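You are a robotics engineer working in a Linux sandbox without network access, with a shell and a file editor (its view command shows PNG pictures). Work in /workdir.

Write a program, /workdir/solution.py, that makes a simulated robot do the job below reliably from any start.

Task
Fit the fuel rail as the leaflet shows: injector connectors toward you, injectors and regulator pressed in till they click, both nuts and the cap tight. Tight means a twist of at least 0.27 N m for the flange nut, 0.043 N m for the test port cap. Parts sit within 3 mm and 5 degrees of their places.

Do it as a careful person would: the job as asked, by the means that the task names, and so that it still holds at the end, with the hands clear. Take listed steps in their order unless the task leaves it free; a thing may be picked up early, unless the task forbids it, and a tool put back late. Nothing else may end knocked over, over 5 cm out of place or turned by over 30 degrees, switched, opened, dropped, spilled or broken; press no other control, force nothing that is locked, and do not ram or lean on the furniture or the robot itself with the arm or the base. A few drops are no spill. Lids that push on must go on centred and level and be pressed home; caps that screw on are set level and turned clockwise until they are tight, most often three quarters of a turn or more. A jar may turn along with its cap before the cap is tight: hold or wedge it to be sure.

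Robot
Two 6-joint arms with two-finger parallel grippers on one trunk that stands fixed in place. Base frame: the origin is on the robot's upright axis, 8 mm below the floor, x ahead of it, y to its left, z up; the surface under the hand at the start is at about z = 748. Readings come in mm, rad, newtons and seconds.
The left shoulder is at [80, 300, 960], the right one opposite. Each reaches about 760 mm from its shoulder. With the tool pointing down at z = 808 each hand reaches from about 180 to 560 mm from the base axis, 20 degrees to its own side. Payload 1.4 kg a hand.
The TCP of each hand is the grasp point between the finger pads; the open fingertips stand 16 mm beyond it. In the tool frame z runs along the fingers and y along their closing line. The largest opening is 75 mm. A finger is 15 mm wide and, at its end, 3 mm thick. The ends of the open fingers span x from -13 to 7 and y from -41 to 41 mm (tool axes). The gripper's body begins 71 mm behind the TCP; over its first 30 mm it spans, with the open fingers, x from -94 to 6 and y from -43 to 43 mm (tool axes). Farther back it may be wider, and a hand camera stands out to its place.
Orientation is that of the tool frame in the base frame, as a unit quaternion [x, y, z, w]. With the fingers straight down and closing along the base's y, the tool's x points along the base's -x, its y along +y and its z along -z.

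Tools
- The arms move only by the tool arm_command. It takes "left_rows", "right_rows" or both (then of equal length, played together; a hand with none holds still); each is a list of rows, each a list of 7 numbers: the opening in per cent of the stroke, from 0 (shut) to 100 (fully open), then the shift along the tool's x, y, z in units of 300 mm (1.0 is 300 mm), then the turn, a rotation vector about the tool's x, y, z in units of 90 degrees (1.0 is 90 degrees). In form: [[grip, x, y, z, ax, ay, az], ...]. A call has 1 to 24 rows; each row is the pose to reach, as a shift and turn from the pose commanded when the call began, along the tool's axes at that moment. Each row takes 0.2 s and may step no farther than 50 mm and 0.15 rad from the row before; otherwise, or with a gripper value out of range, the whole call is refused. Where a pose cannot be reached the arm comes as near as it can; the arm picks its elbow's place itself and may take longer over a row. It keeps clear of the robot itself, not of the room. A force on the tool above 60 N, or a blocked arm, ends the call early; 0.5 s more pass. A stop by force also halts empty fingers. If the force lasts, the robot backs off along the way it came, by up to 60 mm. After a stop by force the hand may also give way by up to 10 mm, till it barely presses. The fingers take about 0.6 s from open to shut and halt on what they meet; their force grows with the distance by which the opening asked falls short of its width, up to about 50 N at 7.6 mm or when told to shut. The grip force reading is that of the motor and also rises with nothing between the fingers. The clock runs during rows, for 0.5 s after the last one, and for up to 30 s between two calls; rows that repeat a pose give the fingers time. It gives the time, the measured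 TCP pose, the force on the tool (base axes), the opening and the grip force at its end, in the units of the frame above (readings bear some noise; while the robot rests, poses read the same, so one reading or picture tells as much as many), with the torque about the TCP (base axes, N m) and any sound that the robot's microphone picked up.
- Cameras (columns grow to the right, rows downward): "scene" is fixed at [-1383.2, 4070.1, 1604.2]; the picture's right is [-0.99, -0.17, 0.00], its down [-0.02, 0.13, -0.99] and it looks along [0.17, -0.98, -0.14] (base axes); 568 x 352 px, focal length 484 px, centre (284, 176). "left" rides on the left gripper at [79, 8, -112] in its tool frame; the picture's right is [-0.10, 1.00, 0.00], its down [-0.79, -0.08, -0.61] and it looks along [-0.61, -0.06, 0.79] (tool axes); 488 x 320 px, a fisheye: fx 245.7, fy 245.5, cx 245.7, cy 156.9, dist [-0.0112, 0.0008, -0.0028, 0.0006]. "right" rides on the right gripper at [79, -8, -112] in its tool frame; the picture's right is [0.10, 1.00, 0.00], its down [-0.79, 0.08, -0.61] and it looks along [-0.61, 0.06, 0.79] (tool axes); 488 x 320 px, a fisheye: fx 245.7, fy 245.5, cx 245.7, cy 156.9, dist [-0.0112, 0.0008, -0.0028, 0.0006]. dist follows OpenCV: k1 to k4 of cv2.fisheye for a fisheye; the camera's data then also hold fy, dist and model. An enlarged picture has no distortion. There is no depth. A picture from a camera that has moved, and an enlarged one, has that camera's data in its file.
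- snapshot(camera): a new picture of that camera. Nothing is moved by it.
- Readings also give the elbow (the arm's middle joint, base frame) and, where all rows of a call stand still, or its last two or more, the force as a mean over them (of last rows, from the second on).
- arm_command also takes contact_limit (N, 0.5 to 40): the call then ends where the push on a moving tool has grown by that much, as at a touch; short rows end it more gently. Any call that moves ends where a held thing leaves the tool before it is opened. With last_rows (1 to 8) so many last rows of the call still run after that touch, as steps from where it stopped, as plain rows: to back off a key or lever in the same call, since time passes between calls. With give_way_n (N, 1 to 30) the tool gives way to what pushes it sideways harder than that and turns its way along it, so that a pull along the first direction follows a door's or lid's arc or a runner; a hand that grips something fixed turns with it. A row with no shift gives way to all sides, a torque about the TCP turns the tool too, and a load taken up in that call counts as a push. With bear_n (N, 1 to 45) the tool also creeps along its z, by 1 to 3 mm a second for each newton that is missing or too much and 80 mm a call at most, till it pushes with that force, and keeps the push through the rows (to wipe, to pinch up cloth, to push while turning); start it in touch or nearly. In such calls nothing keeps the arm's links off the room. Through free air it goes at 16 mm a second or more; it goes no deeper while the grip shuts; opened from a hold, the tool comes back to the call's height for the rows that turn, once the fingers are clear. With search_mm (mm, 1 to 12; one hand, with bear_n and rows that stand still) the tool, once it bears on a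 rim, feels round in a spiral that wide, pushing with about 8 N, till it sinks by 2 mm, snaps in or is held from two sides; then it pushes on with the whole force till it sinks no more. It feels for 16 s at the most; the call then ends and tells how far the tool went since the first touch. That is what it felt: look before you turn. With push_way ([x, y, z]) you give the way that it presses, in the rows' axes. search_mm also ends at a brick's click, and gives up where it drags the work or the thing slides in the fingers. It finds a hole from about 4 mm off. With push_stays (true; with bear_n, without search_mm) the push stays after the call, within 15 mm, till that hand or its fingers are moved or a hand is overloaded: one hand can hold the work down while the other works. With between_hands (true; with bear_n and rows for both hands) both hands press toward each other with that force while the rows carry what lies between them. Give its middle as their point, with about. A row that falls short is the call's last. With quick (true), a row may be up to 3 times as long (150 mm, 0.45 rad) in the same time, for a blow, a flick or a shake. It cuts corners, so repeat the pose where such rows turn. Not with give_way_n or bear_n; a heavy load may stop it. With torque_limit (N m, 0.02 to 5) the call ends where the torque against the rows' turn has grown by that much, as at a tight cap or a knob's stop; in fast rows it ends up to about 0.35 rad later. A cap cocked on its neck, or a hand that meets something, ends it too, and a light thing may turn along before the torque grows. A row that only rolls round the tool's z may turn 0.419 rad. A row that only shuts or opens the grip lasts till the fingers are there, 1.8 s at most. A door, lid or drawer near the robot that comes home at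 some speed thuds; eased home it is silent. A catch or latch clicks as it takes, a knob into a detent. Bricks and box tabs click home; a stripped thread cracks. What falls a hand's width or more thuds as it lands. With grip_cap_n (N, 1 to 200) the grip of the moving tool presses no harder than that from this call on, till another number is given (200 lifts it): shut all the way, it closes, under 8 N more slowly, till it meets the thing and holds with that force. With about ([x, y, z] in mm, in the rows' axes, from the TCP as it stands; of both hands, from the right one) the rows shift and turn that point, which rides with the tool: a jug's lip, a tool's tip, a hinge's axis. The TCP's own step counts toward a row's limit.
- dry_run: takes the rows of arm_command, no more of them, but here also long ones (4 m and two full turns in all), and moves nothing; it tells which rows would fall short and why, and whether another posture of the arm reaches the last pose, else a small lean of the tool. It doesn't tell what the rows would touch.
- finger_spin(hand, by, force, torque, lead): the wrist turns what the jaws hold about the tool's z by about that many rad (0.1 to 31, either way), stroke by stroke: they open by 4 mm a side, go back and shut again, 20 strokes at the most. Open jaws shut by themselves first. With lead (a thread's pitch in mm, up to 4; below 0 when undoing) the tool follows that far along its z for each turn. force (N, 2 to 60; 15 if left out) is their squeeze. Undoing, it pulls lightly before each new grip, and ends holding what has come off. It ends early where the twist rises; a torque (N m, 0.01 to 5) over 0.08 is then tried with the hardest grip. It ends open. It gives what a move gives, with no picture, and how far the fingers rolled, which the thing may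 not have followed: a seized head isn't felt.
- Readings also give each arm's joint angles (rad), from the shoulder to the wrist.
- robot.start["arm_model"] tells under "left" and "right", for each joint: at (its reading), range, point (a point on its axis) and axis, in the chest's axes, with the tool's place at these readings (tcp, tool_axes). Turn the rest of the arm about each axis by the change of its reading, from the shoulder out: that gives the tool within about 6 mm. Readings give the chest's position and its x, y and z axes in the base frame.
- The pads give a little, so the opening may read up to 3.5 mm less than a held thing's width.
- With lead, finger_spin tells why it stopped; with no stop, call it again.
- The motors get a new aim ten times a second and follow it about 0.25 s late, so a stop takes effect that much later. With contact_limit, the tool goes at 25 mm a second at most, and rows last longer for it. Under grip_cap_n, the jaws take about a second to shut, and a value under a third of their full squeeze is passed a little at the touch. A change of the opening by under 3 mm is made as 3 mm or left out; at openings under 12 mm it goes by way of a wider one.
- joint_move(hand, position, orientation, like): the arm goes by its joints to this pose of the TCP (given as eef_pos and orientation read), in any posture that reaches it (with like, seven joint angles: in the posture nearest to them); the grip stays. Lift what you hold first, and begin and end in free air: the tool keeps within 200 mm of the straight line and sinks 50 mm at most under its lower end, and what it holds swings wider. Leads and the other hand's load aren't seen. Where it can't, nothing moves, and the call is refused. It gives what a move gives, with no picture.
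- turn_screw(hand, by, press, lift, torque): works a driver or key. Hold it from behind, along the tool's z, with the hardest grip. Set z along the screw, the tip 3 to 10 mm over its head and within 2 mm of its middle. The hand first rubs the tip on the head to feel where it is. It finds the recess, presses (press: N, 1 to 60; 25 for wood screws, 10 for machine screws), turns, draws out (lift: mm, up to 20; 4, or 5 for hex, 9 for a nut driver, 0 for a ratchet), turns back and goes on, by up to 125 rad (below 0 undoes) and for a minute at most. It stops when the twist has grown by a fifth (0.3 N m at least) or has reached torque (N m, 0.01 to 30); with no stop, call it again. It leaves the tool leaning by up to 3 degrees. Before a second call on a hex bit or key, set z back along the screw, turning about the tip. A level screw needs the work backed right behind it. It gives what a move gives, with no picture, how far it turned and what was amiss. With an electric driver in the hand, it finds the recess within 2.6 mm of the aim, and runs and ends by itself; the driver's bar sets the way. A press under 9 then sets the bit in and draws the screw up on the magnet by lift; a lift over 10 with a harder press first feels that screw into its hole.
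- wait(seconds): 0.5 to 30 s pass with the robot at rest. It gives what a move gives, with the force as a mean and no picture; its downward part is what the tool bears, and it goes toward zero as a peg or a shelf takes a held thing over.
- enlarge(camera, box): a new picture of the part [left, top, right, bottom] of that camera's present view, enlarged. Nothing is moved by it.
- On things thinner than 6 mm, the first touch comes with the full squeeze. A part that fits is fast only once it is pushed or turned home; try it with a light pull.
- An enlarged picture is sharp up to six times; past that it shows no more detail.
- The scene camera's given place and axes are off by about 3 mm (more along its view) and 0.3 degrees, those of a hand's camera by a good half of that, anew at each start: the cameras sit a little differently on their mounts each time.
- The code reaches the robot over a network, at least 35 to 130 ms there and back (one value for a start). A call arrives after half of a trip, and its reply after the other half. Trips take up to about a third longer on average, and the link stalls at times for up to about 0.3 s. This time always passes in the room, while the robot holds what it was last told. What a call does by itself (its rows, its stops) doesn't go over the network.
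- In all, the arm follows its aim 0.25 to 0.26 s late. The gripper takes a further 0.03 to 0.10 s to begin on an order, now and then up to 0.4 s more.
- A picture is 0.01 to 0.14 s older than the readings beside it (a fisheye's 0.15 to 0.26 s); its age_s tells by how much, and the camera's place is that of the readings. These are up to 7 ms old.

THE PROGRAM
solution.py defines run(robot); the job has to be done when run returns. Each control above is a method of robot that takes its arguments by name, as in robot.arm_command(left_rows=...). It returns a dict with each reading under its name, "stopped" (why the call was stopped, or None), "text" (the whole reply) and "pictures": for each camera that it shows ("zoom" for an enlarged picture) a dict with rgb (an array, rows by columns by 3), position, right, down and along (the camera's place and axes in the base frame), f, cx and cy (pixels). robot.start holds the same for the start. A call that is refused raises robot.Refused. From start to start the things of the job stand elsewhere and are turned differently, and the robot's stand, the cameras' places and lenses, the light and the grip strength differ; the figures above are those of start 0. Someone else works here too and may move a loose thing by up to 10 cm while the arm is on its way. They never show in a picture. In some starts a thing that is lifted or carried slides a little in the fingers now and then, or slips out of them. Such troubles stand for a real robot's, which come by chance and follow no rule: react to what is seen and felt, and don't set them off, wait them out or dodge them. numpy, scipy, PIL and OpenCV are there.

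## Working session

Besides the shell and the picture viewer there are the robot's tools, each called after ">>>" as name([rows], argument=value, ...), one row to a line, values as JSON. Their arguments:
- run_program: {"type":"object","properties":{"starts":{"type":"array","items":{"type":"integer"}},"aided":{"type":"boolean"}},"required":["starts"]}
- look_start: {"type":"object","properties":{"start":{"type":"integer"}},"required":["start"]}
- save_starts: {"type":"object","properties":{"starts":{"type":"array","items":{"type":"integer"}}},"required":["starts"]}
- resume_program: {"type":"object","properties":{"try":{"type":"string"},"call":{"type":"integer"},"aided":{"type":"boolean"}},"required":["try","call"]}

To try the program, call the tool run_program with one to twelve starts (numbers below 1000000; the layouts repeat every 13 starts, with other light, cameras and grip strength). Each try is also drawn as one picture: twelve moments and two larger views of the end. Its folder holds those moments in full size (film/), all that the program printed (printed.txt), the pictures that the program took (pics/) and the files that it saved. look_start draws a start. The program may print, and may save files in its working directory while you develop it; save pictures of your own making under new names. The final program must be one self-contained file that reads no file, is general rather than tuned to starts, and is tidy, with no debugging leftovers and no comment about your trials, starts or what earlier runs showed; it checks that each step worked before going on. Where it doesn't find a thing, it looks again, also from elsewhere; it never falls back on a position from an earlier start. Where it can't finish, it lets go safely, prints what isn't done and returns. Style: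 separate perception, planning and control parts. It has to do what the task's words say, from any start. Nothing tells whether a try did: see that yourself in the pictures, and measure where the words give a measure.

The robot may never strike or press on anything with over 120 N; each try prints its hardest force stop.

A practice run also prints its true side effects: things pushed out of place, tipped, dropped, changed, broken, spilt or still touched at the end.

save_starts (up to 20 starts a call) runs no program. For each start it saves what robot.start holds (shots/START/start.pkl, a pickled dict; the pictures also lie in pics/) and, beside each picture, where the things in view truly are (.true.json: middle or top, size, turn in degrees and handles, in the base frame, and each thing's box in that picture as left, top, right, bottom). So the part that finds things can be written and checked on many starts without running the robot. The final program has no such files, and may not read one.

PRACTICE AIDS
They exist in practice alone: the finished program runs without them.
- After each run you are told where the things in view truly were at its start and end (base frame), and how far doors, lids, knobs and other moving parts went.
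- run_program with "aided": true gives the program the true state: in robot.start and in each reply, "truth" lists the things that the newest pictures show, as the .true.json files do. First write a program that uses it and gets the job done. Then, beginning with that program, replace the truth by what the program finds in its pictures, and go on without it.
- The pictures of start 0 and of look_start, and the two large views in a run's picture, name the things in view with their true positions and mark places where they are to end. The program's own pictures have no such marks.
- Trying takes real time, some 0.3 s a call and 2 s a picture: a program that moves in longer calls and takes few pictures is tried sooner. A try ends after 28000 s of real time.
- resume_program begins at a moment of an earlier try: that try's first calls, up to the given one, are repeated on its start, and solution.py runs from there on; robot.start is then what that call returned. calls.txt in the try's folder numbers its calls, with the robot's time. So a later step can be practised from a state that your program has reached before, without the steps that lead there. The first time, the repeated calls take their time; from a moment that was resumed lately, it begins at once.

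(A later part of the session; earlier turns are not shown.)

```bash
cd /workdir && ls && wc -l src/*.py && cat dev/x6.py
```

```text
dev
pics
runs
shots
solution.py
src
start0
   232 src/a_geometry.py
   217 src/b_shape.py
   302 src/c_things.py
   287 src/d_vision.py
   129 src/e_calibration.py
   279 src/f_search.py
   227 src/g_planning.py
   397 src/h_grasping.py
   229 src/i_control.py
   248 src/j_survey.py
   461 src/k_handling.py
   178 src/l_job.py
  3186 total

def experiment(robot, S):
    def mark(label):
        a = min(S.arms.values(), key=lambda a: bool(a.load)); a.grip(a.asked); checkpoint(S, label)
    if S is None:
        S = Job(robot); S.look_round(); mark('surveyed')
    S.__dict__.setdefault('clicked', set())
    if getattr(S.world, 'table_sides', None) is None: S.world.stake_out()
    if not S.fitted: S.lay_out(); mark('laid')
    for kind in KINDS:
        if not S.free_seats(kind): continue
        ok = S.fit_all(kind); mark(kind)
        if not ok: break
    S.wind_up(); print('UNDONE', S.undone())
    if S.fitted:
        a = S.view(S.world.manifold.point(LANDMARKS) + 90 * Z, (340, 420)); a.look(S.world.manifold.point(LANDMARKS) + 60 * Z, 30); S.park(a)
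KINDS = list(SEATS)
```

```bash
cd /workdir && cat src/l_job.py
```

```text
DEPTHS = {'seal': BOSS_TOP - SEAL_FLOOR, 'injector': NOZZLE, 'spacer': STUD_TOP - POST_TOP,
          'rail': STUD_TOP - RAIL_SEAT - TAB_LOW, 'nut': STUD_TOP - RAIL_SEAT - TAB_TOP,
          'cap': PORT_TOP - PORT_FOOT, 'regulator': SPIGOT}
PUSHES = (14, 20, 27, 35, 44)
CLICKING = ('injector', 'regulator')
SHIFT_LIMIT, TURN_LIMIT = 3.0, 5 * DEG
MOST_ATTEMPTS = 8


class Job(Fastener):
    """The steps of the leaflet."""

    def __init__(self, robot):
        super().__init__(robot)
        self.fitted, self.clicked = [], set()

    def seats(self, kind):
        """The seats of that kind, the one farthest from the arms first."""
        manifold = self.world.manifold
        host = self.world.of_kind('rail')[0] if kind in ('cap', 'regulator') else manifold
        seats = [Berth(pose(place, axes_of(manifold.frame)), 0.0, host, DEPTHS[kind] * manifold.scale)
                 for place in manifold.point(SEATS[kind])]
        return sorted(seats, key=lambda seat: -min(length(seat.mouth - arm.kinematics.base) for arm in self.arms.values()))

    def free_seats(self, kind):
        return [seat for seat in self.seats(kind) if not any(part.kind == kind and seat.holds(part) for part in self.fitted)]

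    def fit_seal(self, part, seat):
        top, opening = part.at(seat.frame).point(SEAL_HEIGHT * Z), 15 * part.scale
        if seat.holds(part):
            return self.tamp(part, top, opening, PUSHES[1:4], np.clip(-25 * axis_of(part.frame) * [1, 1, 0], -3, 3))
        arm, hop = self.deliver(part, Berth(shifted(seat.frame, 2 * Z), 0.0, seat.host, seat.depth - 2))
        self.wiggle(arm)
        self.let_go(arm, hop.put_opening)
        return self.tamp(part, top, opening, [22])

    def fit_injector(self, part, seat):
        arm, hop = self.deliver(part, seat)
        if hop.firm and self.press(arm, seat, PUSHES[:3 if part in self.clicked else None]):
            self.clicked.add(part)
        if hop.firm and part not in self.clicked:
            raise Setback(f'the {part.kind} has not clicked')
        self.let_go(arm, hop.put_opening)
        return arm

    def fit_spacer(self, part, seat):
        arm, hop = self.deliver(part, seat)
        self.lower(arm, seat, 2)
        self.let_go(arm, hop.put_opening)
        return arm

    def fit_rail(self, part, seat):
        if seat.holds(part):
            high_end = np.sign(axis_of(part.frame, 1)[2]) * PITCH
            return self.tamp(part, part.point((0, high_end, BAR_TOP)), 0, PUSHES[2:])
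        arm, hop = self.deliver(part, seat)
        self.press(arm, seat, PUSHES[:4])
        self.let_go(arm, hop.put_opening)
        return arm

    def judge(self, arm, part, seat, strictness):
        """Counts a part as fitted if it is seen within that share of the limits."""
        part.frame = seat.frame
        self.review(arm, part, seat.host, spread(1, (0.4, 1, 0.2) if part.kind == 'rail' else 4))
        miss = difference(part.frame, seat.frame)
        turn = angle_between(axis_of(part.frame), Z) if part.kind in ROUND else length(miss[3:])
        shift = length(miss[:3]) + (part.kind == 'rail') * PITCH * abs(axis_of(part.frame, 1)[2])
        dbg('RESULT', '%.1f mm %.1f deg' % (shift, turn / DEG), truly(arm.robot, part.kind, part.at(seat.frame).middle, self.world))  #dev
        if max(shift / SHIFT_LIMIT, turn / TURN_LIMIT / strictness) < 1 and (part in self.clicked or part.kind not in CLICKING):
            part.frame = seat.frame
            self.fitted.append(part)

    def fit(self, part, seat, strictness):
        step = {'seal': self.fit_seal, 'injector': self.fit_injector, 'spacer': self.fit_spacer, 'rail': self.fit_rail,
                'nut': self.screw_on, 'cap': self.screw_on, 'regulator': self.fit_injector}[part.kind]
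        self.judge(step(part, seat), part, seat, strictness)

    def recover(self, part):
        """After a setback: frees the hands, or lifts a part that is still held, and looks for the part anew."""
        for arm in self.arms.values():
            if arm.load and arm.width > arm.load.width - 6:
                arm.glide(shifted(arm.tool, 22 * Z))
                return
            if arm.load:
                fall = self.world.ground(arm.held.middle[None])[0] - arm.held.middle + part.size.min() / 2 * Z
                part.frame, arm.load = shifted(arm.held.frame, fall * (fall[2] < -part.size.max() / 2)), None
            if self.router(arm, arm.width).gaps(arm.q) < 10:
                arm.relax()
                arm.play([arm.intended] * 3, min(arm.width + 12, FULL_OPENING), free=False)
                self.retreat(arm)
        self.relocate(part)

    def attempt(self, part, step, *arguments):
        try:
            step(part, *arguments)
        except Setback as setback:
            dbg('SETBACK', setback)  #dev
            with suppress(Setback):
                self.recover(part)

    def loose(self, *kinds):
        """The part that a hand still holds, or else those of these kinds that aren't fitted."""
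        return ([arm.load.part for arm in self.arms.values() if arm.load]
                or [part for part in self.world.of_kind(*kinds) if part not in self.fitted])

    def fit_all(self, kind):
        """Fills the seats of one kind; False if several attempts in a row fail."""
        failures = Counter()
        while self.free_seats(kind) and sum(failures.values()) < MOST_ATTEMPTS:
            seats, parts = self.free_seats(kind), self.loose(kind) or self.seek(kind)
            if not parts:
                return False
            part, seat = min(((part, seat) for part in parts for seat in seats), key=lambda pair: (
                not pair[1].holds(pair[0]), failures[pair[0]] // 2, seats.index(pair[1]), -pair[0].place[0]))
            self.attempt(part, self.fit, seat, 0.55 if failures[part] < 3 else 1.0)
            failures = Counter() if part in self.fitted else failures + Counter([part])
        return not self.free_seats(kind)

    def hemmed_in(self, part):
        """Whether a part will be hard to take by the time that its turn has come."""
        world = self.world.with_fitted(('injector',) if part.kind == 'injector' else ('injector', 'rail'))
        return Relay(world, self.calibration.models, part, []).taking_cost() > 2

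    def fetch(self, part):
        """Brings a part out into the open."""
        seat = self.seats(part.kind)[0]
        self.leave(*self.deliver(part, *(berth for berth in stations(self.world, part, seat)
                                         if berth.host is not self.world.manifold)))

    def lay_out(self):
        """Fetches the parts that lie too close to the manifold while there is still room to do so."""
        tries = Counter()
        for _ in range(12):
            parts = [part for part in self.loose(*CLICKING) if self.holder() or tries[part] < 4
                     and self.world.manifold.distance(part.middle[None], 90)[0] < 89 and self.hemmed_in(part)]
            if not parts:
                break
            part = min(parts, key=lambda part: (tries[part], -abs(self.world.manifold.local(part.middle)[1])))
            dbg('FETCH', part.kind, self.world.manifold.local(part.middle))  #dev
            self.attempt(part, self.fetch)
            tries[part] += 1

    def look_round(self):
        for arm in self.arms.values():
            arm.travel([self.parking(arm)])
        for arm in self.arms.values():
            self.calibrate(arm)
        self.survey()

    def wind_up(self):
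        """Puts back what a hand still holds, and takes both hands clear."""
        for arm in self.arms.values():
            if arm.load:
                berth = Berth(arm.load.part.frame)
                with suppress(Setback):
                    self.set_down(arm, self.plan(arm.load.part, [berth], arm))
                with suppress(Setback):
                    self.lower(arm, berth, 0)
                    self.let_go(arm, arm.width + 12)
        for arm in self.arms.values():
            with suppress(Setback):
                self.park(arm)

    def undone(self):
        counts = {kind: len(seats) - sum(part.kind == kind for part in self.fitted) for kind, seats in SEATS.items()}
        return [f'{count} {kind}' for kind, count in counts.items() if count]


def run(robot):
    job = Job(robot)
    try:
        job.look_round()
        job.lay_out()
        all(job.fit_all(kind) for kind in SEATS)
    except Setback as setback:
        print('Stopped:', setback)
    job.wind_up()
    print('Not fitted: ' + ', '.join(job.undone()) if job.undone() else 'The fuel rail is fitted.')
```

>>> resume_program(try="048_start29", call=569, aided=true)

```text
start 29: the program ran to its end; ended at 2396 s after 554 calls; force stops 0; side effects: none; picture: runs/051_start29/film.png
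truly, at the start (base frame, mm): injector seal middle [431.0, 234.0, 763.0], turned -67.0 degrees; injector seal middle [486.0, 257.0, 763.0], turned -67.0 degrees; injector seal middle [541.0, 281.0, 763.0], turned -67.0 degrees; injector seal middle [596.0, 304.0, 763.0], turned -67.0 degrees; fuel rail middle [395.0, -80.0, 754.0], turned -95.0 degrees; rail spacer middle [345.0, -320.0, 764.0], turned -91.0 degrees; rail spacer middle [404.0, -322.0, 764.0], turned -91.0 degrees; green injector middle [570.0, 87.0, 750.0], turned -111.0 degrees; green injector middle [666.0, 280.0, 741.0], turned -152.0 degrees; green injector middle [286.0, 255.0, 741.0], turned 179.0 degrees; green injector middle [511.0, 334.0, 741.0], turned -7.0 degrees; flange nut middle [343.0, -384.0, 755.0], turned -91.0 degrees; flange nut middle [403.0, -385.0, 755.0], turned -91.0 degrees; pressure regulator middle [469.0, -327.0, 767.0], turned -91.0 degrees; test port cap middle [468.0, -387.0, 759.0], turned -91.0 degrees; rail parts block middle [433.0, -354.0, 745.0], turned -91.0 degrees
truly, at the end (base frame, mm): injector seal middle [490.0, -41.0, 802.0], turned -149.0 degrees; injector seal middle [489.0, 44.0, 802.0], turned 122.0 degrees; injector seal middle [491.0, -125.0, 802.0], turned -134.0 degrees; injector seal middle [492.0, -210.0, 802.0], turned -105.0 degrees; fuel rail middle [511.0, -73.0, 872.0], turned -89.0 degrees; rail spacer middle [532.0, 2.0, 851.0], turned -119.0 degrees; rail spacer middle [533.0, -167.0, 851.0], turned -133.0 degrees; green injector middle [483.0, -125.0, 826.0], turned -92.0 degrees; green injector middle [484.0, -210.0, 826.0], turned -87.0 degrees; green injector middle [482.0, -41.0, 826.0], turned -89.0 degrees; green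 injector middle [480.0, 44.0, 826.0], turned -91.0 degrees; flange nut middle [533.0, -167.0, 871.0], turned 38.0 degrees; flange nut middle [531.0, 2.0, 871.0], turned 39.0 degrees; pressure regulator middle [492.0, -233.0, 909.0], turned -60.0 degrees; test port cap middle [488.0, 65.0, 894.0], turned 82.0 degrees; nut driver middle [465.0, -521.0, 804.0], turned -88.0 degrees
UNDONE []
```

```bash
cd /workdir && cat src/k_handling.py
```

```text
SQUEEZE = {'seal': 200, 'injector': 200, 'spacer': 35, 'rail': 200, 'nut': 35, 'cap': 12, 'regulator': 200}
SEAL_PINCH, MOST_SAG = 1.5, 66.0
LEADS, THREAD_LENGTHS = {'nut': 1.25, 'cap': 0.8}, {'nut': 8.8, 'cap': 2.4}
NUT_TWIST = 0.27
RUNNING_SQUEEZE = {'nut': 8, 'cap': 14}    # on the cap, the pads then slip at about three times the twist asked for


class Load:
    """A part in a hand: its pose in the tool frame, its width there, and whether it cannot swivel."""

    def __init__(self, part, frame, width, firm):
        self.part, self.frame, self.width, self.firm = part, frame, width, firm

    @property
    def middle(self):
        return self.part.at(self.frame).middle


class Observer(Station):
    """Measures things in close pictures."""

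    @staticmethod
    def outline(thing):
        """Points that frame a thing for an enlarged picture."""
        balls = thing.balls()
        return (balls[:, None, :3] + balls[:, None, 3:] * np.vstack([np.eye(3), -np.eye(3)])).reshape(-1, 3)

    def see(self, thing, pictures, focus, doubt):
        """The pose of a thing, held or not, in close pictures; None if it doesn't show there."""
        guess, others = thing, self.world.solids(thing)
        for arm in self.arms.values():
            if arm.load and arm.load.part is thing:
                guess, others = arm.held, others + [arm.hand]
            elif arm.load:
                others = self.world.solids(thing, arm.load.part) + [arm.hand, arm.held]
        fit = measure(guess, pictures, focus, doubt, others)
        if fit.match < 0.66:
            wider = measure(guess, pictures, focus, 9 * doubt, others, restarts=20)
            dbg('   wider %.2f %.2f' % (fit.match, wider.match))  #dev
            fit = wider if wider.match > fit.match + 0.1 else fit
        dbg('   see', 'held' if guess is not thing else '', thing.kind, 'm %.2f n %d' % (fit.match, fit.count), carry(fit.thing.frame @ inverse(guess.frame), focus) - focus, difference(fit.thing.frame, guess.frame)[3:] / DEG)  #dev
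        for picture in pictures: note('measure', picture=picture, thing=guess, fit=fit.thing, others=others, focus=focus, doubt=doubt, match=fit.match, held=guess is not thing)  #dev
        least = 0.35 if thing.kind == 'seal' and guess is not thing else 0.52
        return fit.thing.frame if fit.match > least and fit.count > 20 else None

    def register(self, arm, thing, pictures, focus, doubt):
        """Corrects where the arm and its pictures are believed to be, from a known thing in them.

        Returns the pose of the thing as it is seen to be turned about the focus.
        """
        frame = self.see(thing, pictures, focus, doubt)
        if frame is None:
            raise Setback(f'the {thing.kind} is not where it was')
        shift = focus - carry(frame @ inverse(thing.frame), focus)
        arm.model.local = arm.model.local + shift
        for picture in pictures:
            picture.repose(thing.frame @ inverse(frame) @ picture.camera)
        return shifted(frame, shift)

    def anchor(self, arm, part, spot):
        """With the arm registered to a loose part: corrects the places of both by the big things near a spot."""
        def shift_both(shift):
            part.frame, arm.model.local = shifted(part.frame, shift), arm.model.local + shift

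        if length(arm.model.local) > 7:
            shift_both(-arm.model.local)
        near = [thing for thing in self.world.solids(part) if thing.size.max() > 200 and thing.distance(spot[None])[0] < 45
                and thing.place[2] + thing.size[2] > part.middle[2] - 1]
        for thing in near:
            frame = self.see(thing, [arm.look(spot[None], 100)], spot, spread(3, 0.3))
            shift = ORIGIN if frame is None else carry(frame @ inverse(thing.frame), spot) - spot
            if thing is near[0]:
                shift_both(-shift)
            else:
                thing.frame = shifted(thing.frame, shift * [1, 1, 0])
        shift_both(self.world.rested(part).place - part.place)

    def check_load(self, arm, pictures, shift, turn_deg, spin_deg):
        """Finds how the part sits in the hand."""
        part = arm.load.part
        doubt = spread((shift, 0.25, shift), (turn_deg / 3, turn_deg, turn_deg / 3), axes_of(arm.tool))
        doubt += spread(0, (0, 0, spin_deg * (part.kind in ('injector', 'nut'))), axes_of(arm.held.frame))
        if part.kind == 'seal' and len(pictures) == 1:
            doubt = spread((shift, shift, 0.1), 0.5, axes_of(pictures[0].camera))
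        frame = self.see(part, pictures, carry(arm.tool, PAD_MIDDLE), doubt)
        if frame is None and arm.width > 5 and part.kind != 'rail':
            fit, merit = pose_part(part.kind, arm.held.middle, pictures, part.scale, self.world.solids(part))
            dbg('   in hand anew %.2f' % merit)  #dev
            frame = fit.thing.frame if merit > 0.6 else None
        if frame is None:
            raise Setback(f'the {part.kind} is not in the hand as it was taken')
        arm.load.frame = inverse(arm.tool) @ frame

    def review(self, arm, part, host, doubt):
        """Measures, against its host, how a part sits that the arm has just let go of."""
        pictures = [arm.look(np.vstack([self.outline(part), part.place + ring_points(18, [-18, 0], 6)]), 5)]
        wide = [arm.look(part.place[None], 85)] if part.kind == 'nut' else []
        self.register(arm, host, pictures + wide, part.place, spread(0.8, 0.25))
        frame = self.see(part, pictures, part.place, doubt)
        if frame is None:
            raise Setback(f'the {part.kind} is not where it was put')
        part.frame = frame

    def relocate(self, part):
        """Makes sure that a part is where it is believed to be, or else finds out where it has got to."""
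        top = self.outline(part)[:, 2].max() + 2
        with suppress(Setback):
            arm = self.view(part.middle * [1, 1, 0] + ring_points(0.2 * part.size.max(), [top], 6), (220, 280, 340))
            part.frame = self.register(arm, part, [arm.look(self.outline(part), 20)], part.middle, spread(4, 4))
            return self.anchor(arm, part, part.middle)
        self.world.things.remove(part)
        found = part.kind != 'rail' and self.inspect(part.kind, part.middle)
        if found:
            self.world.things.append(found)
        else:
            self.seek(part.kind, part.middle)

    def mouths(self, arm, berth):
        """The points at which the load will meet its host."""
        if arm.load.part.kind == 'rail':
            return self.world.manifold.point([(STUD_X, y, STUD_TOP) for y in STUD_Y])
        return berth.mouth[None]

    def post_viewers(self, arm, berth):
        """The arms whose cameras see the load over its berth; the free one is brought to look from aside."""
        mouths, viewers = self.mouths(arm, berth), []
        for viewer in (arm, self.other(arm)):
            try:
                if viewer is not arm:
                    points = np.vstack([mouth + ring_points(15, (1, 9), 5) for mouth in mouths])
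                    self.view(points, (230, 300, 380, 470), [arm.camera], 0.4 * len(mouths), [viewer])
                self.register(viewer, berth.host, [viewer.look(mouths, 85)], berth.mouth, spread(2.5, 0.3))
                viewers.append(viewer)
            except Setback as setback:
                dbg('  no view', viewer.side, setback)  #dev
                continue
        return viewers

    def sight(self, arm, berth, viewers):
        """Finds where the load is against the mouth of its berth."""
        mouths, seen = self.mouths(arm, berth), []
        scenes = [np.vstack([self.outline(arm.held), berth.mouth + ring_points(20, [-20, 0], 6)])]
        scenes += [mouth + ring_points(30, [-45, 5], 6) for mouth in mouths if len(mouths) > 1]
        for viewer in viewers:
            pictures = [viewer.look(scene, 4) for scene in scenes[:1 if viewer is arm else None]]
            try:
                self.register(viewer, berth.host, pictures, berth.mouth, spread(0.6, 0.2))
            except Setback:
                continue
            seen += pictures
        if not seen:
            raise Setback(f'the place of the {arm.load.part.kind} is not to be seen')
        self.check_load(arm, seen, 1.5, 3, 2)
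        dbg('  sight', arm.held.place - berth.mouth, truly(arm.robot, arm.load.part.kind, arm.held.middle))  #dev


class Handler(Observer):
    """Takes parts up and sets them down, guided by the hands' cameras."""

    def go_to(self, arm, tool, opening=FULL_OPENING):
        q, margin = arm.model.solve(shifted(tool, arm.model.local))
        if margin < 0.02:
            raise Setback(f'the {arm.side} arm cannot reach there')
        self.go(arm, q, opening)

    @staticmethod
    def home_in(arm, goal, point=ORIGIN, tolerance=1.2):
        for _ in range(3):
            arm.glide(goal, point=point)
            if length(arm.shortfall(point)) < tolerance:
                break

    def plan(self, part, goals, arm=None):
        """The first hop of the best way for a part, which the arm may be holding, to one of the berths."""
        held = arm and (arm.side, inverse(arm.load.frame), arm.load.width, arm.load.firm)
        cost, hops = plan_hops(self.world, self.calibration.models, part, goals, held)
        dbg(' plan', part.kind, '%.2f' % cost, desc(part, hops))  #dev
        if not hops:
            raise NoGrip(f'there is no way to bring the {part.kind} to its place')
        return hops[0]

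    def has_room(self, arm, part, hop):
        tool = part.frame @ hop.take_grip
        q, margins = arm.model.solve(np.stack([tool, opened(tool, (hop.take_opening - hop.width) / 2)]))
        balls = arm_balls(arm.model, q, hand_balls([hop.width, hop.take_opening]))
        dbg('  room %.1f' % self.world.clearance(balls, self.world.without(part), 9).min(), margins.min(), arm.model.local)  #dev
        return margins.min() > 0.02 and self.world.clearance(balls, self.world.without(part), 3).min() > -0.8

    def grasp(self, part, hop):
        """Shuts a hand on the part and returns its arm; None if the part turns out to lie so that there's no room."""
        arm, grip, width, opening = self.arms[hop.side], hop.take_grip, hop.width, hop.take_opening

        def goal(back):
            return opened(part.frame @ grip, (opening - width) / 2) @ pose(-back * Z)

        upright = axis_of(part.frame)[2] > 0.99 and part.kind != 'injector'
        turn = (0.3, 0.3, 6 if part.kind == 'nut' else 1) if upright else (2, 2, 3)
        self.go_to(arm, part.frame @ grip @ pose(-BACK_OFF * Z), opening)
        for back, slack in ((16, 4), (0, 1)):
            pinch = carry(part.frame @ grip, PAD_MIDDLE)
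            part.frame = self.register(arm, part, [arm.look(self.outline(part), 2 + 2 * slack)], pinch, spread(slack, turn))
            if back:
                self.anchor(arm, part, pinch)
                if not self.has_room(arm, part, hop):
                    return None
            self.home_in(arm, goal(back), tolerance=1.3 + back)
        if length(arm.shortfall()) > 4.5:
            raise Setback(f'the fingers meet something beside the {part.kind}')
        dbg('  at grip', arm.shortfall(), arm.force)  #dev
        arm.relax()
        rows = arm.line(arm.tool @ inverse(goal(0)) @ part.frame @ grip, 3)
        shut = width - SEAL_PINCH if part.kind == 'seal' else 0
        arm.play(np.vstack([rows, rows[-1], rows[-1]]), np.r_[np.linspace(opening, width + 2, len(rows) + 1)[1:-1], [shut] * 3],
                 free=False, grip_cap_n=SQUEEZE[part.kind])
        if arm.width > width:
            arm.grip(shut)
        dbg('  gripped', arm.width, round(width, 1), arm.shortfall(), arm.force)  #dev
        askew = length(difference(grip, hop.held_grip)[3:])
        if not -5 < arm.width - width < 3 + 2 * (part.kind == 'nut') + 20 * askew:
            raise Setback(f'the {part.kind} is not between the fingers')
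        miss = inverse(arm.tool) @ part.frame @ grip
        arm.load = Load(part, pose(-miss[1, 3] * Y) @ miss @ inverse(hop.held_grip), width, hop.firm)
        return arm

    def twist(self, arm, berth):
        """Turns the load where it stands to its pose in the berth; False if the hand has no room for that."""
        for _ in range(3):
            self.check_load(arm, [arm.look(self.outline(arm.held))], 1.5, 3, 6)
            goal = self.aim(arm, pose(arm.held.place, axes_of(berth.frame)))
            if length(difference(goal, arm.tool)[3:]) < 1.2 * DEG:
                break
            arm.relax()
            try:
                rows = arm.line(goal, 25, place_of(arm.load.frame))
            except Setback:
                return False
            if Router(self.world, arm.model, self.bystanders(arm), hand_balls(arm.width)).gaps(rows).min() < 1:
                return False
            arm.play(np.vstack([rows, rows[-1]]), free=False)
            dbg('  twisted', len(rows), difference(arm.held.frame, berth.frame) * U6)  #dev
        return True

    def lift(self, arm, hop, goals):
        """Lifts the load; returns the hop, or another one if the part has shifted in the fingers."""
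        arm.glide(shifted(arm.tool, 24 * Z), pace=5)
        self.check_load(arm, [arm.look(self.outline(arm.held))], 1.5, 3, 5)
        strayed = difference(inverse(arm.load.frame), hop.held_grip)
        if length(strayed[:3]) > 4 or length(strayed[3:]) > 8 * DEG:
            return self.plan(arm.load.part, goals, arm)
        return hop

    def deliver(self, part, *goals):
        """Moves a part, by as many hops as it takes, until it is held in the mouth of one of the berths."""
        for _ in range(10):
            arm = self.holder()
            hop = self.plan(part, goals, arm)
            if arm:
                self.set_down(arm, hop)
            elif not (arm := self.grasp(part, hop)):
                continue
            elif not (hop.berth.holds(part) and self.twist(arm, hop.berth)):
                hop = self.lift(arm, hop, goals)
                self.set_down(arm, hop)
            if hop.berth in goals:
                return arm, hop
            self.leave(arm, hop)
        raise Setback(f'the {part.kind} cannot be taken as its place needs it')

    def leave(self, arm, hop):
        """Lowers the load into the hop's berth and lets go of it."""
        part, berth = arm.load.part, hop.berth
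        self.lower(arm, berth, -1.5)
        if berth.host and arm.shortfall()[2] < -6:
            self.wiggle(arm)
        self.let_go(arm, hop.put_opening)
        if berth.host:
            part.frame = pose(place_of(berth.frame), axes_of(part.frame))
            self.review(arm, part, berth.host, spread((0.5, 0.5, 3), (2, 2, 8)))
        else:
            part.frame = self.world.rested(part).frame

    @staticmethod
    def aim(arm, goal, like=None):
        """The tool pose that has the load at the goal; a round part is turned about as in the like pose."""
        if arm.load.part.kind in ROUND:
            held = axes_of((arm.intended_tool if like is None else like) @ arm.load.frame)
            goal = pose(place_of(goal), swing(held[:, 2], axis_of(goal)) @ held)
        return goal @ inverse(arm.load.frame)

    def set_down(self, arm, hop):
        berth = hop.berth
        self.go_to(arm, shifted(self.aim(arm, berth.frame, berth.frame @ hop.put_grip), (berth.depth + HOVER) * Z))
        if berth.host:
            self.enter(arm, berth)
        else:
            arm.glide(self.aim(arm, shifted(berth.frame, 5 * Z)))

    def enter(self, arm, berth):
        """Brings the load, from above, some way into the mouth of a berth."""
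        def move(height, pace):
            arm.glide(self.aim(arm, shifted(berth.frame, (berth.depth + height) * Z + aside)), None, pace,
                      place_of(arm.load.frame), height > 0)
            dbg('  at', height, arm.held.place - berth.mouth, difference(arm.tool, self.aim(arm, berth.frame))[3:] / DEG, arm.force)  #dev
            return (berth.mouth - arm.held.place)[2]

        def astray():
            tips = carry(inverse(arm.tool), self.mouths(arm, berth))
            miss = carry(arm.tool, tips) - carry(self.aim(arm, berth.frame), tips)
            return length(miss[:, :2]).max() > 1.5 or axis_of(arm.held.frame)[2] < np.cos(1.5 * DEG)

        inside, aside = 0 if arm.load.part.kind in THREADED else min(7.0, berth.depth + 1), ORIGIN
        viewers = self.post_viewers(arm, berth)
        move(6, 8)
        for aside in np.vstack([ORIGIN, ORIGIN, ORIGIN, ring_points(1.3, [0], 4)]):
            self.sight(arm, berth, viewers)
            if astray():
                move(4, 5)
            if move(-3.5, 3) > min(1.5, inside - 3) and (inside < 5 or move(-inside, 3) > inside - 3.5):
                return
            arm.glide(shifted(arm.tool, 5 * Z), pace=4)
        raise Setback(f'the {arm.load.part.kind} does not go in')

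    @staticmethod
    def lower(arm, berth, height):
        """Goes straight down until the load is at that height over its pose in the berth, or rests."""
        arm.glide(shifted(arm.tool, (place_of(berth.frame) - arm.held.place + height)[2] * Z), pace=4, free=False)
        dbg('  lowered', arm.held.place - place_of(berth.frame), arm.force)  #dev

    @staticmethod
    def bear_down(arm, point, forces):
        """Pushes down by a point of the tool, harder and harder, until a snap is heard; tells whether it was."""
        heard = 'snap' in arm.text
        for force in np.unique(np.minimum(forces, MOST_SAG / arm.kinematics.sag(arm.q))):
            if not heard:
                arm.push([-force * Z], point)
                heard = 'snap' in arm.text
                dbg('  press %.0f' % force, difference(arm.tool @ pose(point), arm.intended_tool @ pose(point)) * U6, arm.force, arm.width)  #dev
        arm.push([ORIGIN], point)
        return heard or 'snap' in arm.text

    def press(self, arm, seat, forces):
        """Pushes the load down to its seat; tells whether it snapped."""
        self.lower(arm, seat, 0)
        return self.bear_down(arm, np.array(PAD_MIDDLE), forces)

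    @staticmethod
    def wiggle(arm):
        """Pushes the load lightly down and toward all sides, so that it finds the middle of its hole."""
        arm.push([*ring_points(2.5, [-1.5, -3], 8), -6 * Z, -6 * Z, ORIGIN], place_of(arm.load.frame))

    def tamp(self, part, spot, opening, forces, bias=ORIGIN):
        """Presses on a spot of a part with the fingertips, biased square to their closing line; returns the arm."""
        options = [(*press_stance(self.world, arm.model, arm.q, spot, opening, self.world.without(part)), arm)
                   for arm in self.arms.values()]
        cost, tool, tip, arm = min(options, key=lambda option: option[0])
        if not np.isfinite(cost):
            raise Setback(f'no hand can press on the {part.kind}')
        dbg(' tamp', arm.side, cost, tip, arm.kinematics.sag(arm.model.solve(tool)[0]))  #dev
        tool = shifted(tool, bias - dot(bias, axis_of(tool, 1)) * axis_of(tool, 1))
        self.go_to(arm, shifted(tool, 8 * Z) @ pose(-18 * Z), opening)
        self.register(arm, self.world.manifold, [arm.look(spot[None], 85)], spot, spread(2.5, 0.3))
        self.home_in(arm, shifted(tool, 7 * Z), tip, 2)
        arm.glide(tool, pace=3, free=False)
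        self.bear_down(arm, tip, forces)
        arm.glide(shifted(tool, 6 * Z) @ pose(-25 * Z))
        return arm

    def let_go(self, arm, opening):
        self.park(self.other(arm))
        arm.load.part.frame = arm.held.frame
        gap, arm.load = (opening - arm.load.width) / 2, None
        arm.relax()
        rows = np.vstack([arm.intended, arm.line(opened(arm.tool, gap), 2)])
        arm.play(np.vstack([rows, rows[-1]]), np.r_[np.linspace(arm.width + 4, opening, len(rows)), opening], free=False)
        self.retreat(arm)

    @staticmethod
    def retreat(arm):
        """Draws an open hand back along its fingers, as far as the arm can."""
        for back in (BACK_OFF, 25, 12):
            with suppress(Setback):
                return arm.glide(arm.tool @ pose(-back * Z))


class Fastener(Handler):
    """Screws parts on with the fingers, stroke by stroke, with the hand swinging round the thread."""

    def swing(self, arm, crank, part, start, end, pace=45.0):
        """Turns the part clockwise; returns the twist (N m) that the arm feels about the thread at the end."""
        rows = arm.rows(crank.tools(part.place, np.linspace(start, end, 17), LEADS[part.kind] * part.scale), pace)
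        try:
            arm.play(np.vstack([rows, rows[-1]]), free=False)
        except Setback:
            if arm.width > 5:
                raise
        return arm.torque[2] + np.cross(place_of(arm.tool) - part.place, arm.force)[2] / 1000

    def start_thread(self, part, seat):
        """Sets a part level on its thread and gives it a first turn."""
        arm, hop = self.deliver(part, seat)
        self.park(self.other(arm))
        part.frame = frame = shifted(seat.frame, THREAD_LENGTHS[part.kind] * part.scale * Z)
        crank = Crank(self.world, arm.model, part, seat, shifted(self.aim(arm, frame), -part.place))
        arm.glide(crank.tools(part.place), pace=3, free=False)
        self.swing(arm, crank, part, 0, crank.span, 30)
        self.let_go(arm, hop.put_opening)
        part.frame = frame

    def tighten(self, arm, crank, part, idle):
        """One stroke with the hardest grip, in short steps; True once the twist is well over what is asked for."""
        angle, twists = 0.0, [0.0, 0.0]
        while angle < crank.span and min(twists[-2:]) < 1.5 * NUT_TWIST and arm.width > 5:
            step = min(np.interp(twists[-1], (0.1, 1.5 * NUT_TWIST), (20, 4)) * DEG, crank.span - angle)
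            twists.append(self.swing(arm, crank, part, angle, angle + step, 25) - idle)
            angle += step
        dbg('  twists', np.array(twists[2:]), 'idle %.2f' % idle, arm.width)  #dev
        return min(twists[-2:]) >= 1.5 * NUT_TWIST

    def run_down(self, arm, crank, part, seat):
        """Makes strokes until a nut is felt to be tight, or a cap no longer sinks under the slipping fingers."""
        lead = LEADS[part.kind] * part.scale
        per_turn = int(np.ceil(2 * np.pi / crank.span - 0.01))
        heights, idles = [], [0.1]
        for _ in range(12 * per_turn):
            heights.append((part.place - place_of(seat.frame))[2])
            stalled = len(heights) > per_turn and heights[-1 - per_turn] - heights[-1] < 0.3 * lead
            if stalled and heights[-1] > 2.5:
                break
            if stalled and part.kind == 'cap':
                return
            firm = part.kind == 'nut' and (heights[-1] < 1.3 or stalled)
            self.home_in(arm, crank.tools(part.place), np.array(PAD_TIP))
            arm.shut(200 if firm else RUNNING_SQUEEZE[part.kind], crank.opening - 10)
            if not firm:
                idles.append(self.swing(arm, crank, part, 0, crank.span))
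            elif self.tighten(arm, crank, part, np.median(idles)):
                return
            dbg('  stroke h %.2f T %.2f' % (heights[-1], idles[-1]), arm.width, arm.shortfall(), truly(arm.robot, part.kind, part.at(seat.frame).middle))  #dev
            arm.relax()
            turned = -difference(arm.tool, crank.tools(part.place))[5]
            rows = arm.rows(crank.tools(part.place, np.linspace(turned, 0, 17)), 48)
            arm.play(np.vstack([arm.intended, arm.intended, rows, rows[-1]]), crank.opening)
            self.review(arm, part, seat.host, spread((0.05, 0.05, 0.8), (0.1, 0.1, 30)))
        raise Setback(f'the {part.kind} does not run down its thread')

    def screw_on(self, part, seat):
        if not seat.holds(part):
            self.start_thread(part, seat)
        crank, arm = max(((Crank(self.world, arm.model, part, seat), arm) for arm in self.arms.values()),
                         key=lambda option: option[0].merit)
        dbg(' crank', arm.side, crank.span / DEG, angle_between(axis_of(crank.grip), -Z) / DEG)  #dev
        if not crank.span:
            raise Setback(f'no hand can turn the {part.kind}')
        self.go_to(arm, crank.tools(part.place) @ pose(-BACK_OFF / 2 * Z), crank.opening)
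        self.register(arm, seat.host, [arm.look(seat.mouth[None], 85)], seat.mouth, spread(2.5, 0.3))
        self.review(arm, part, seat.host, spread((0.3, 0.3, 1.5), (0.1, 0.1, 30)))
        self.run_down(arm, crank, part, seat)
        arm.relax()
        arm.play([arm.intended] * 3, crank.opening)
        self.retreat(arm)
        return arm
```

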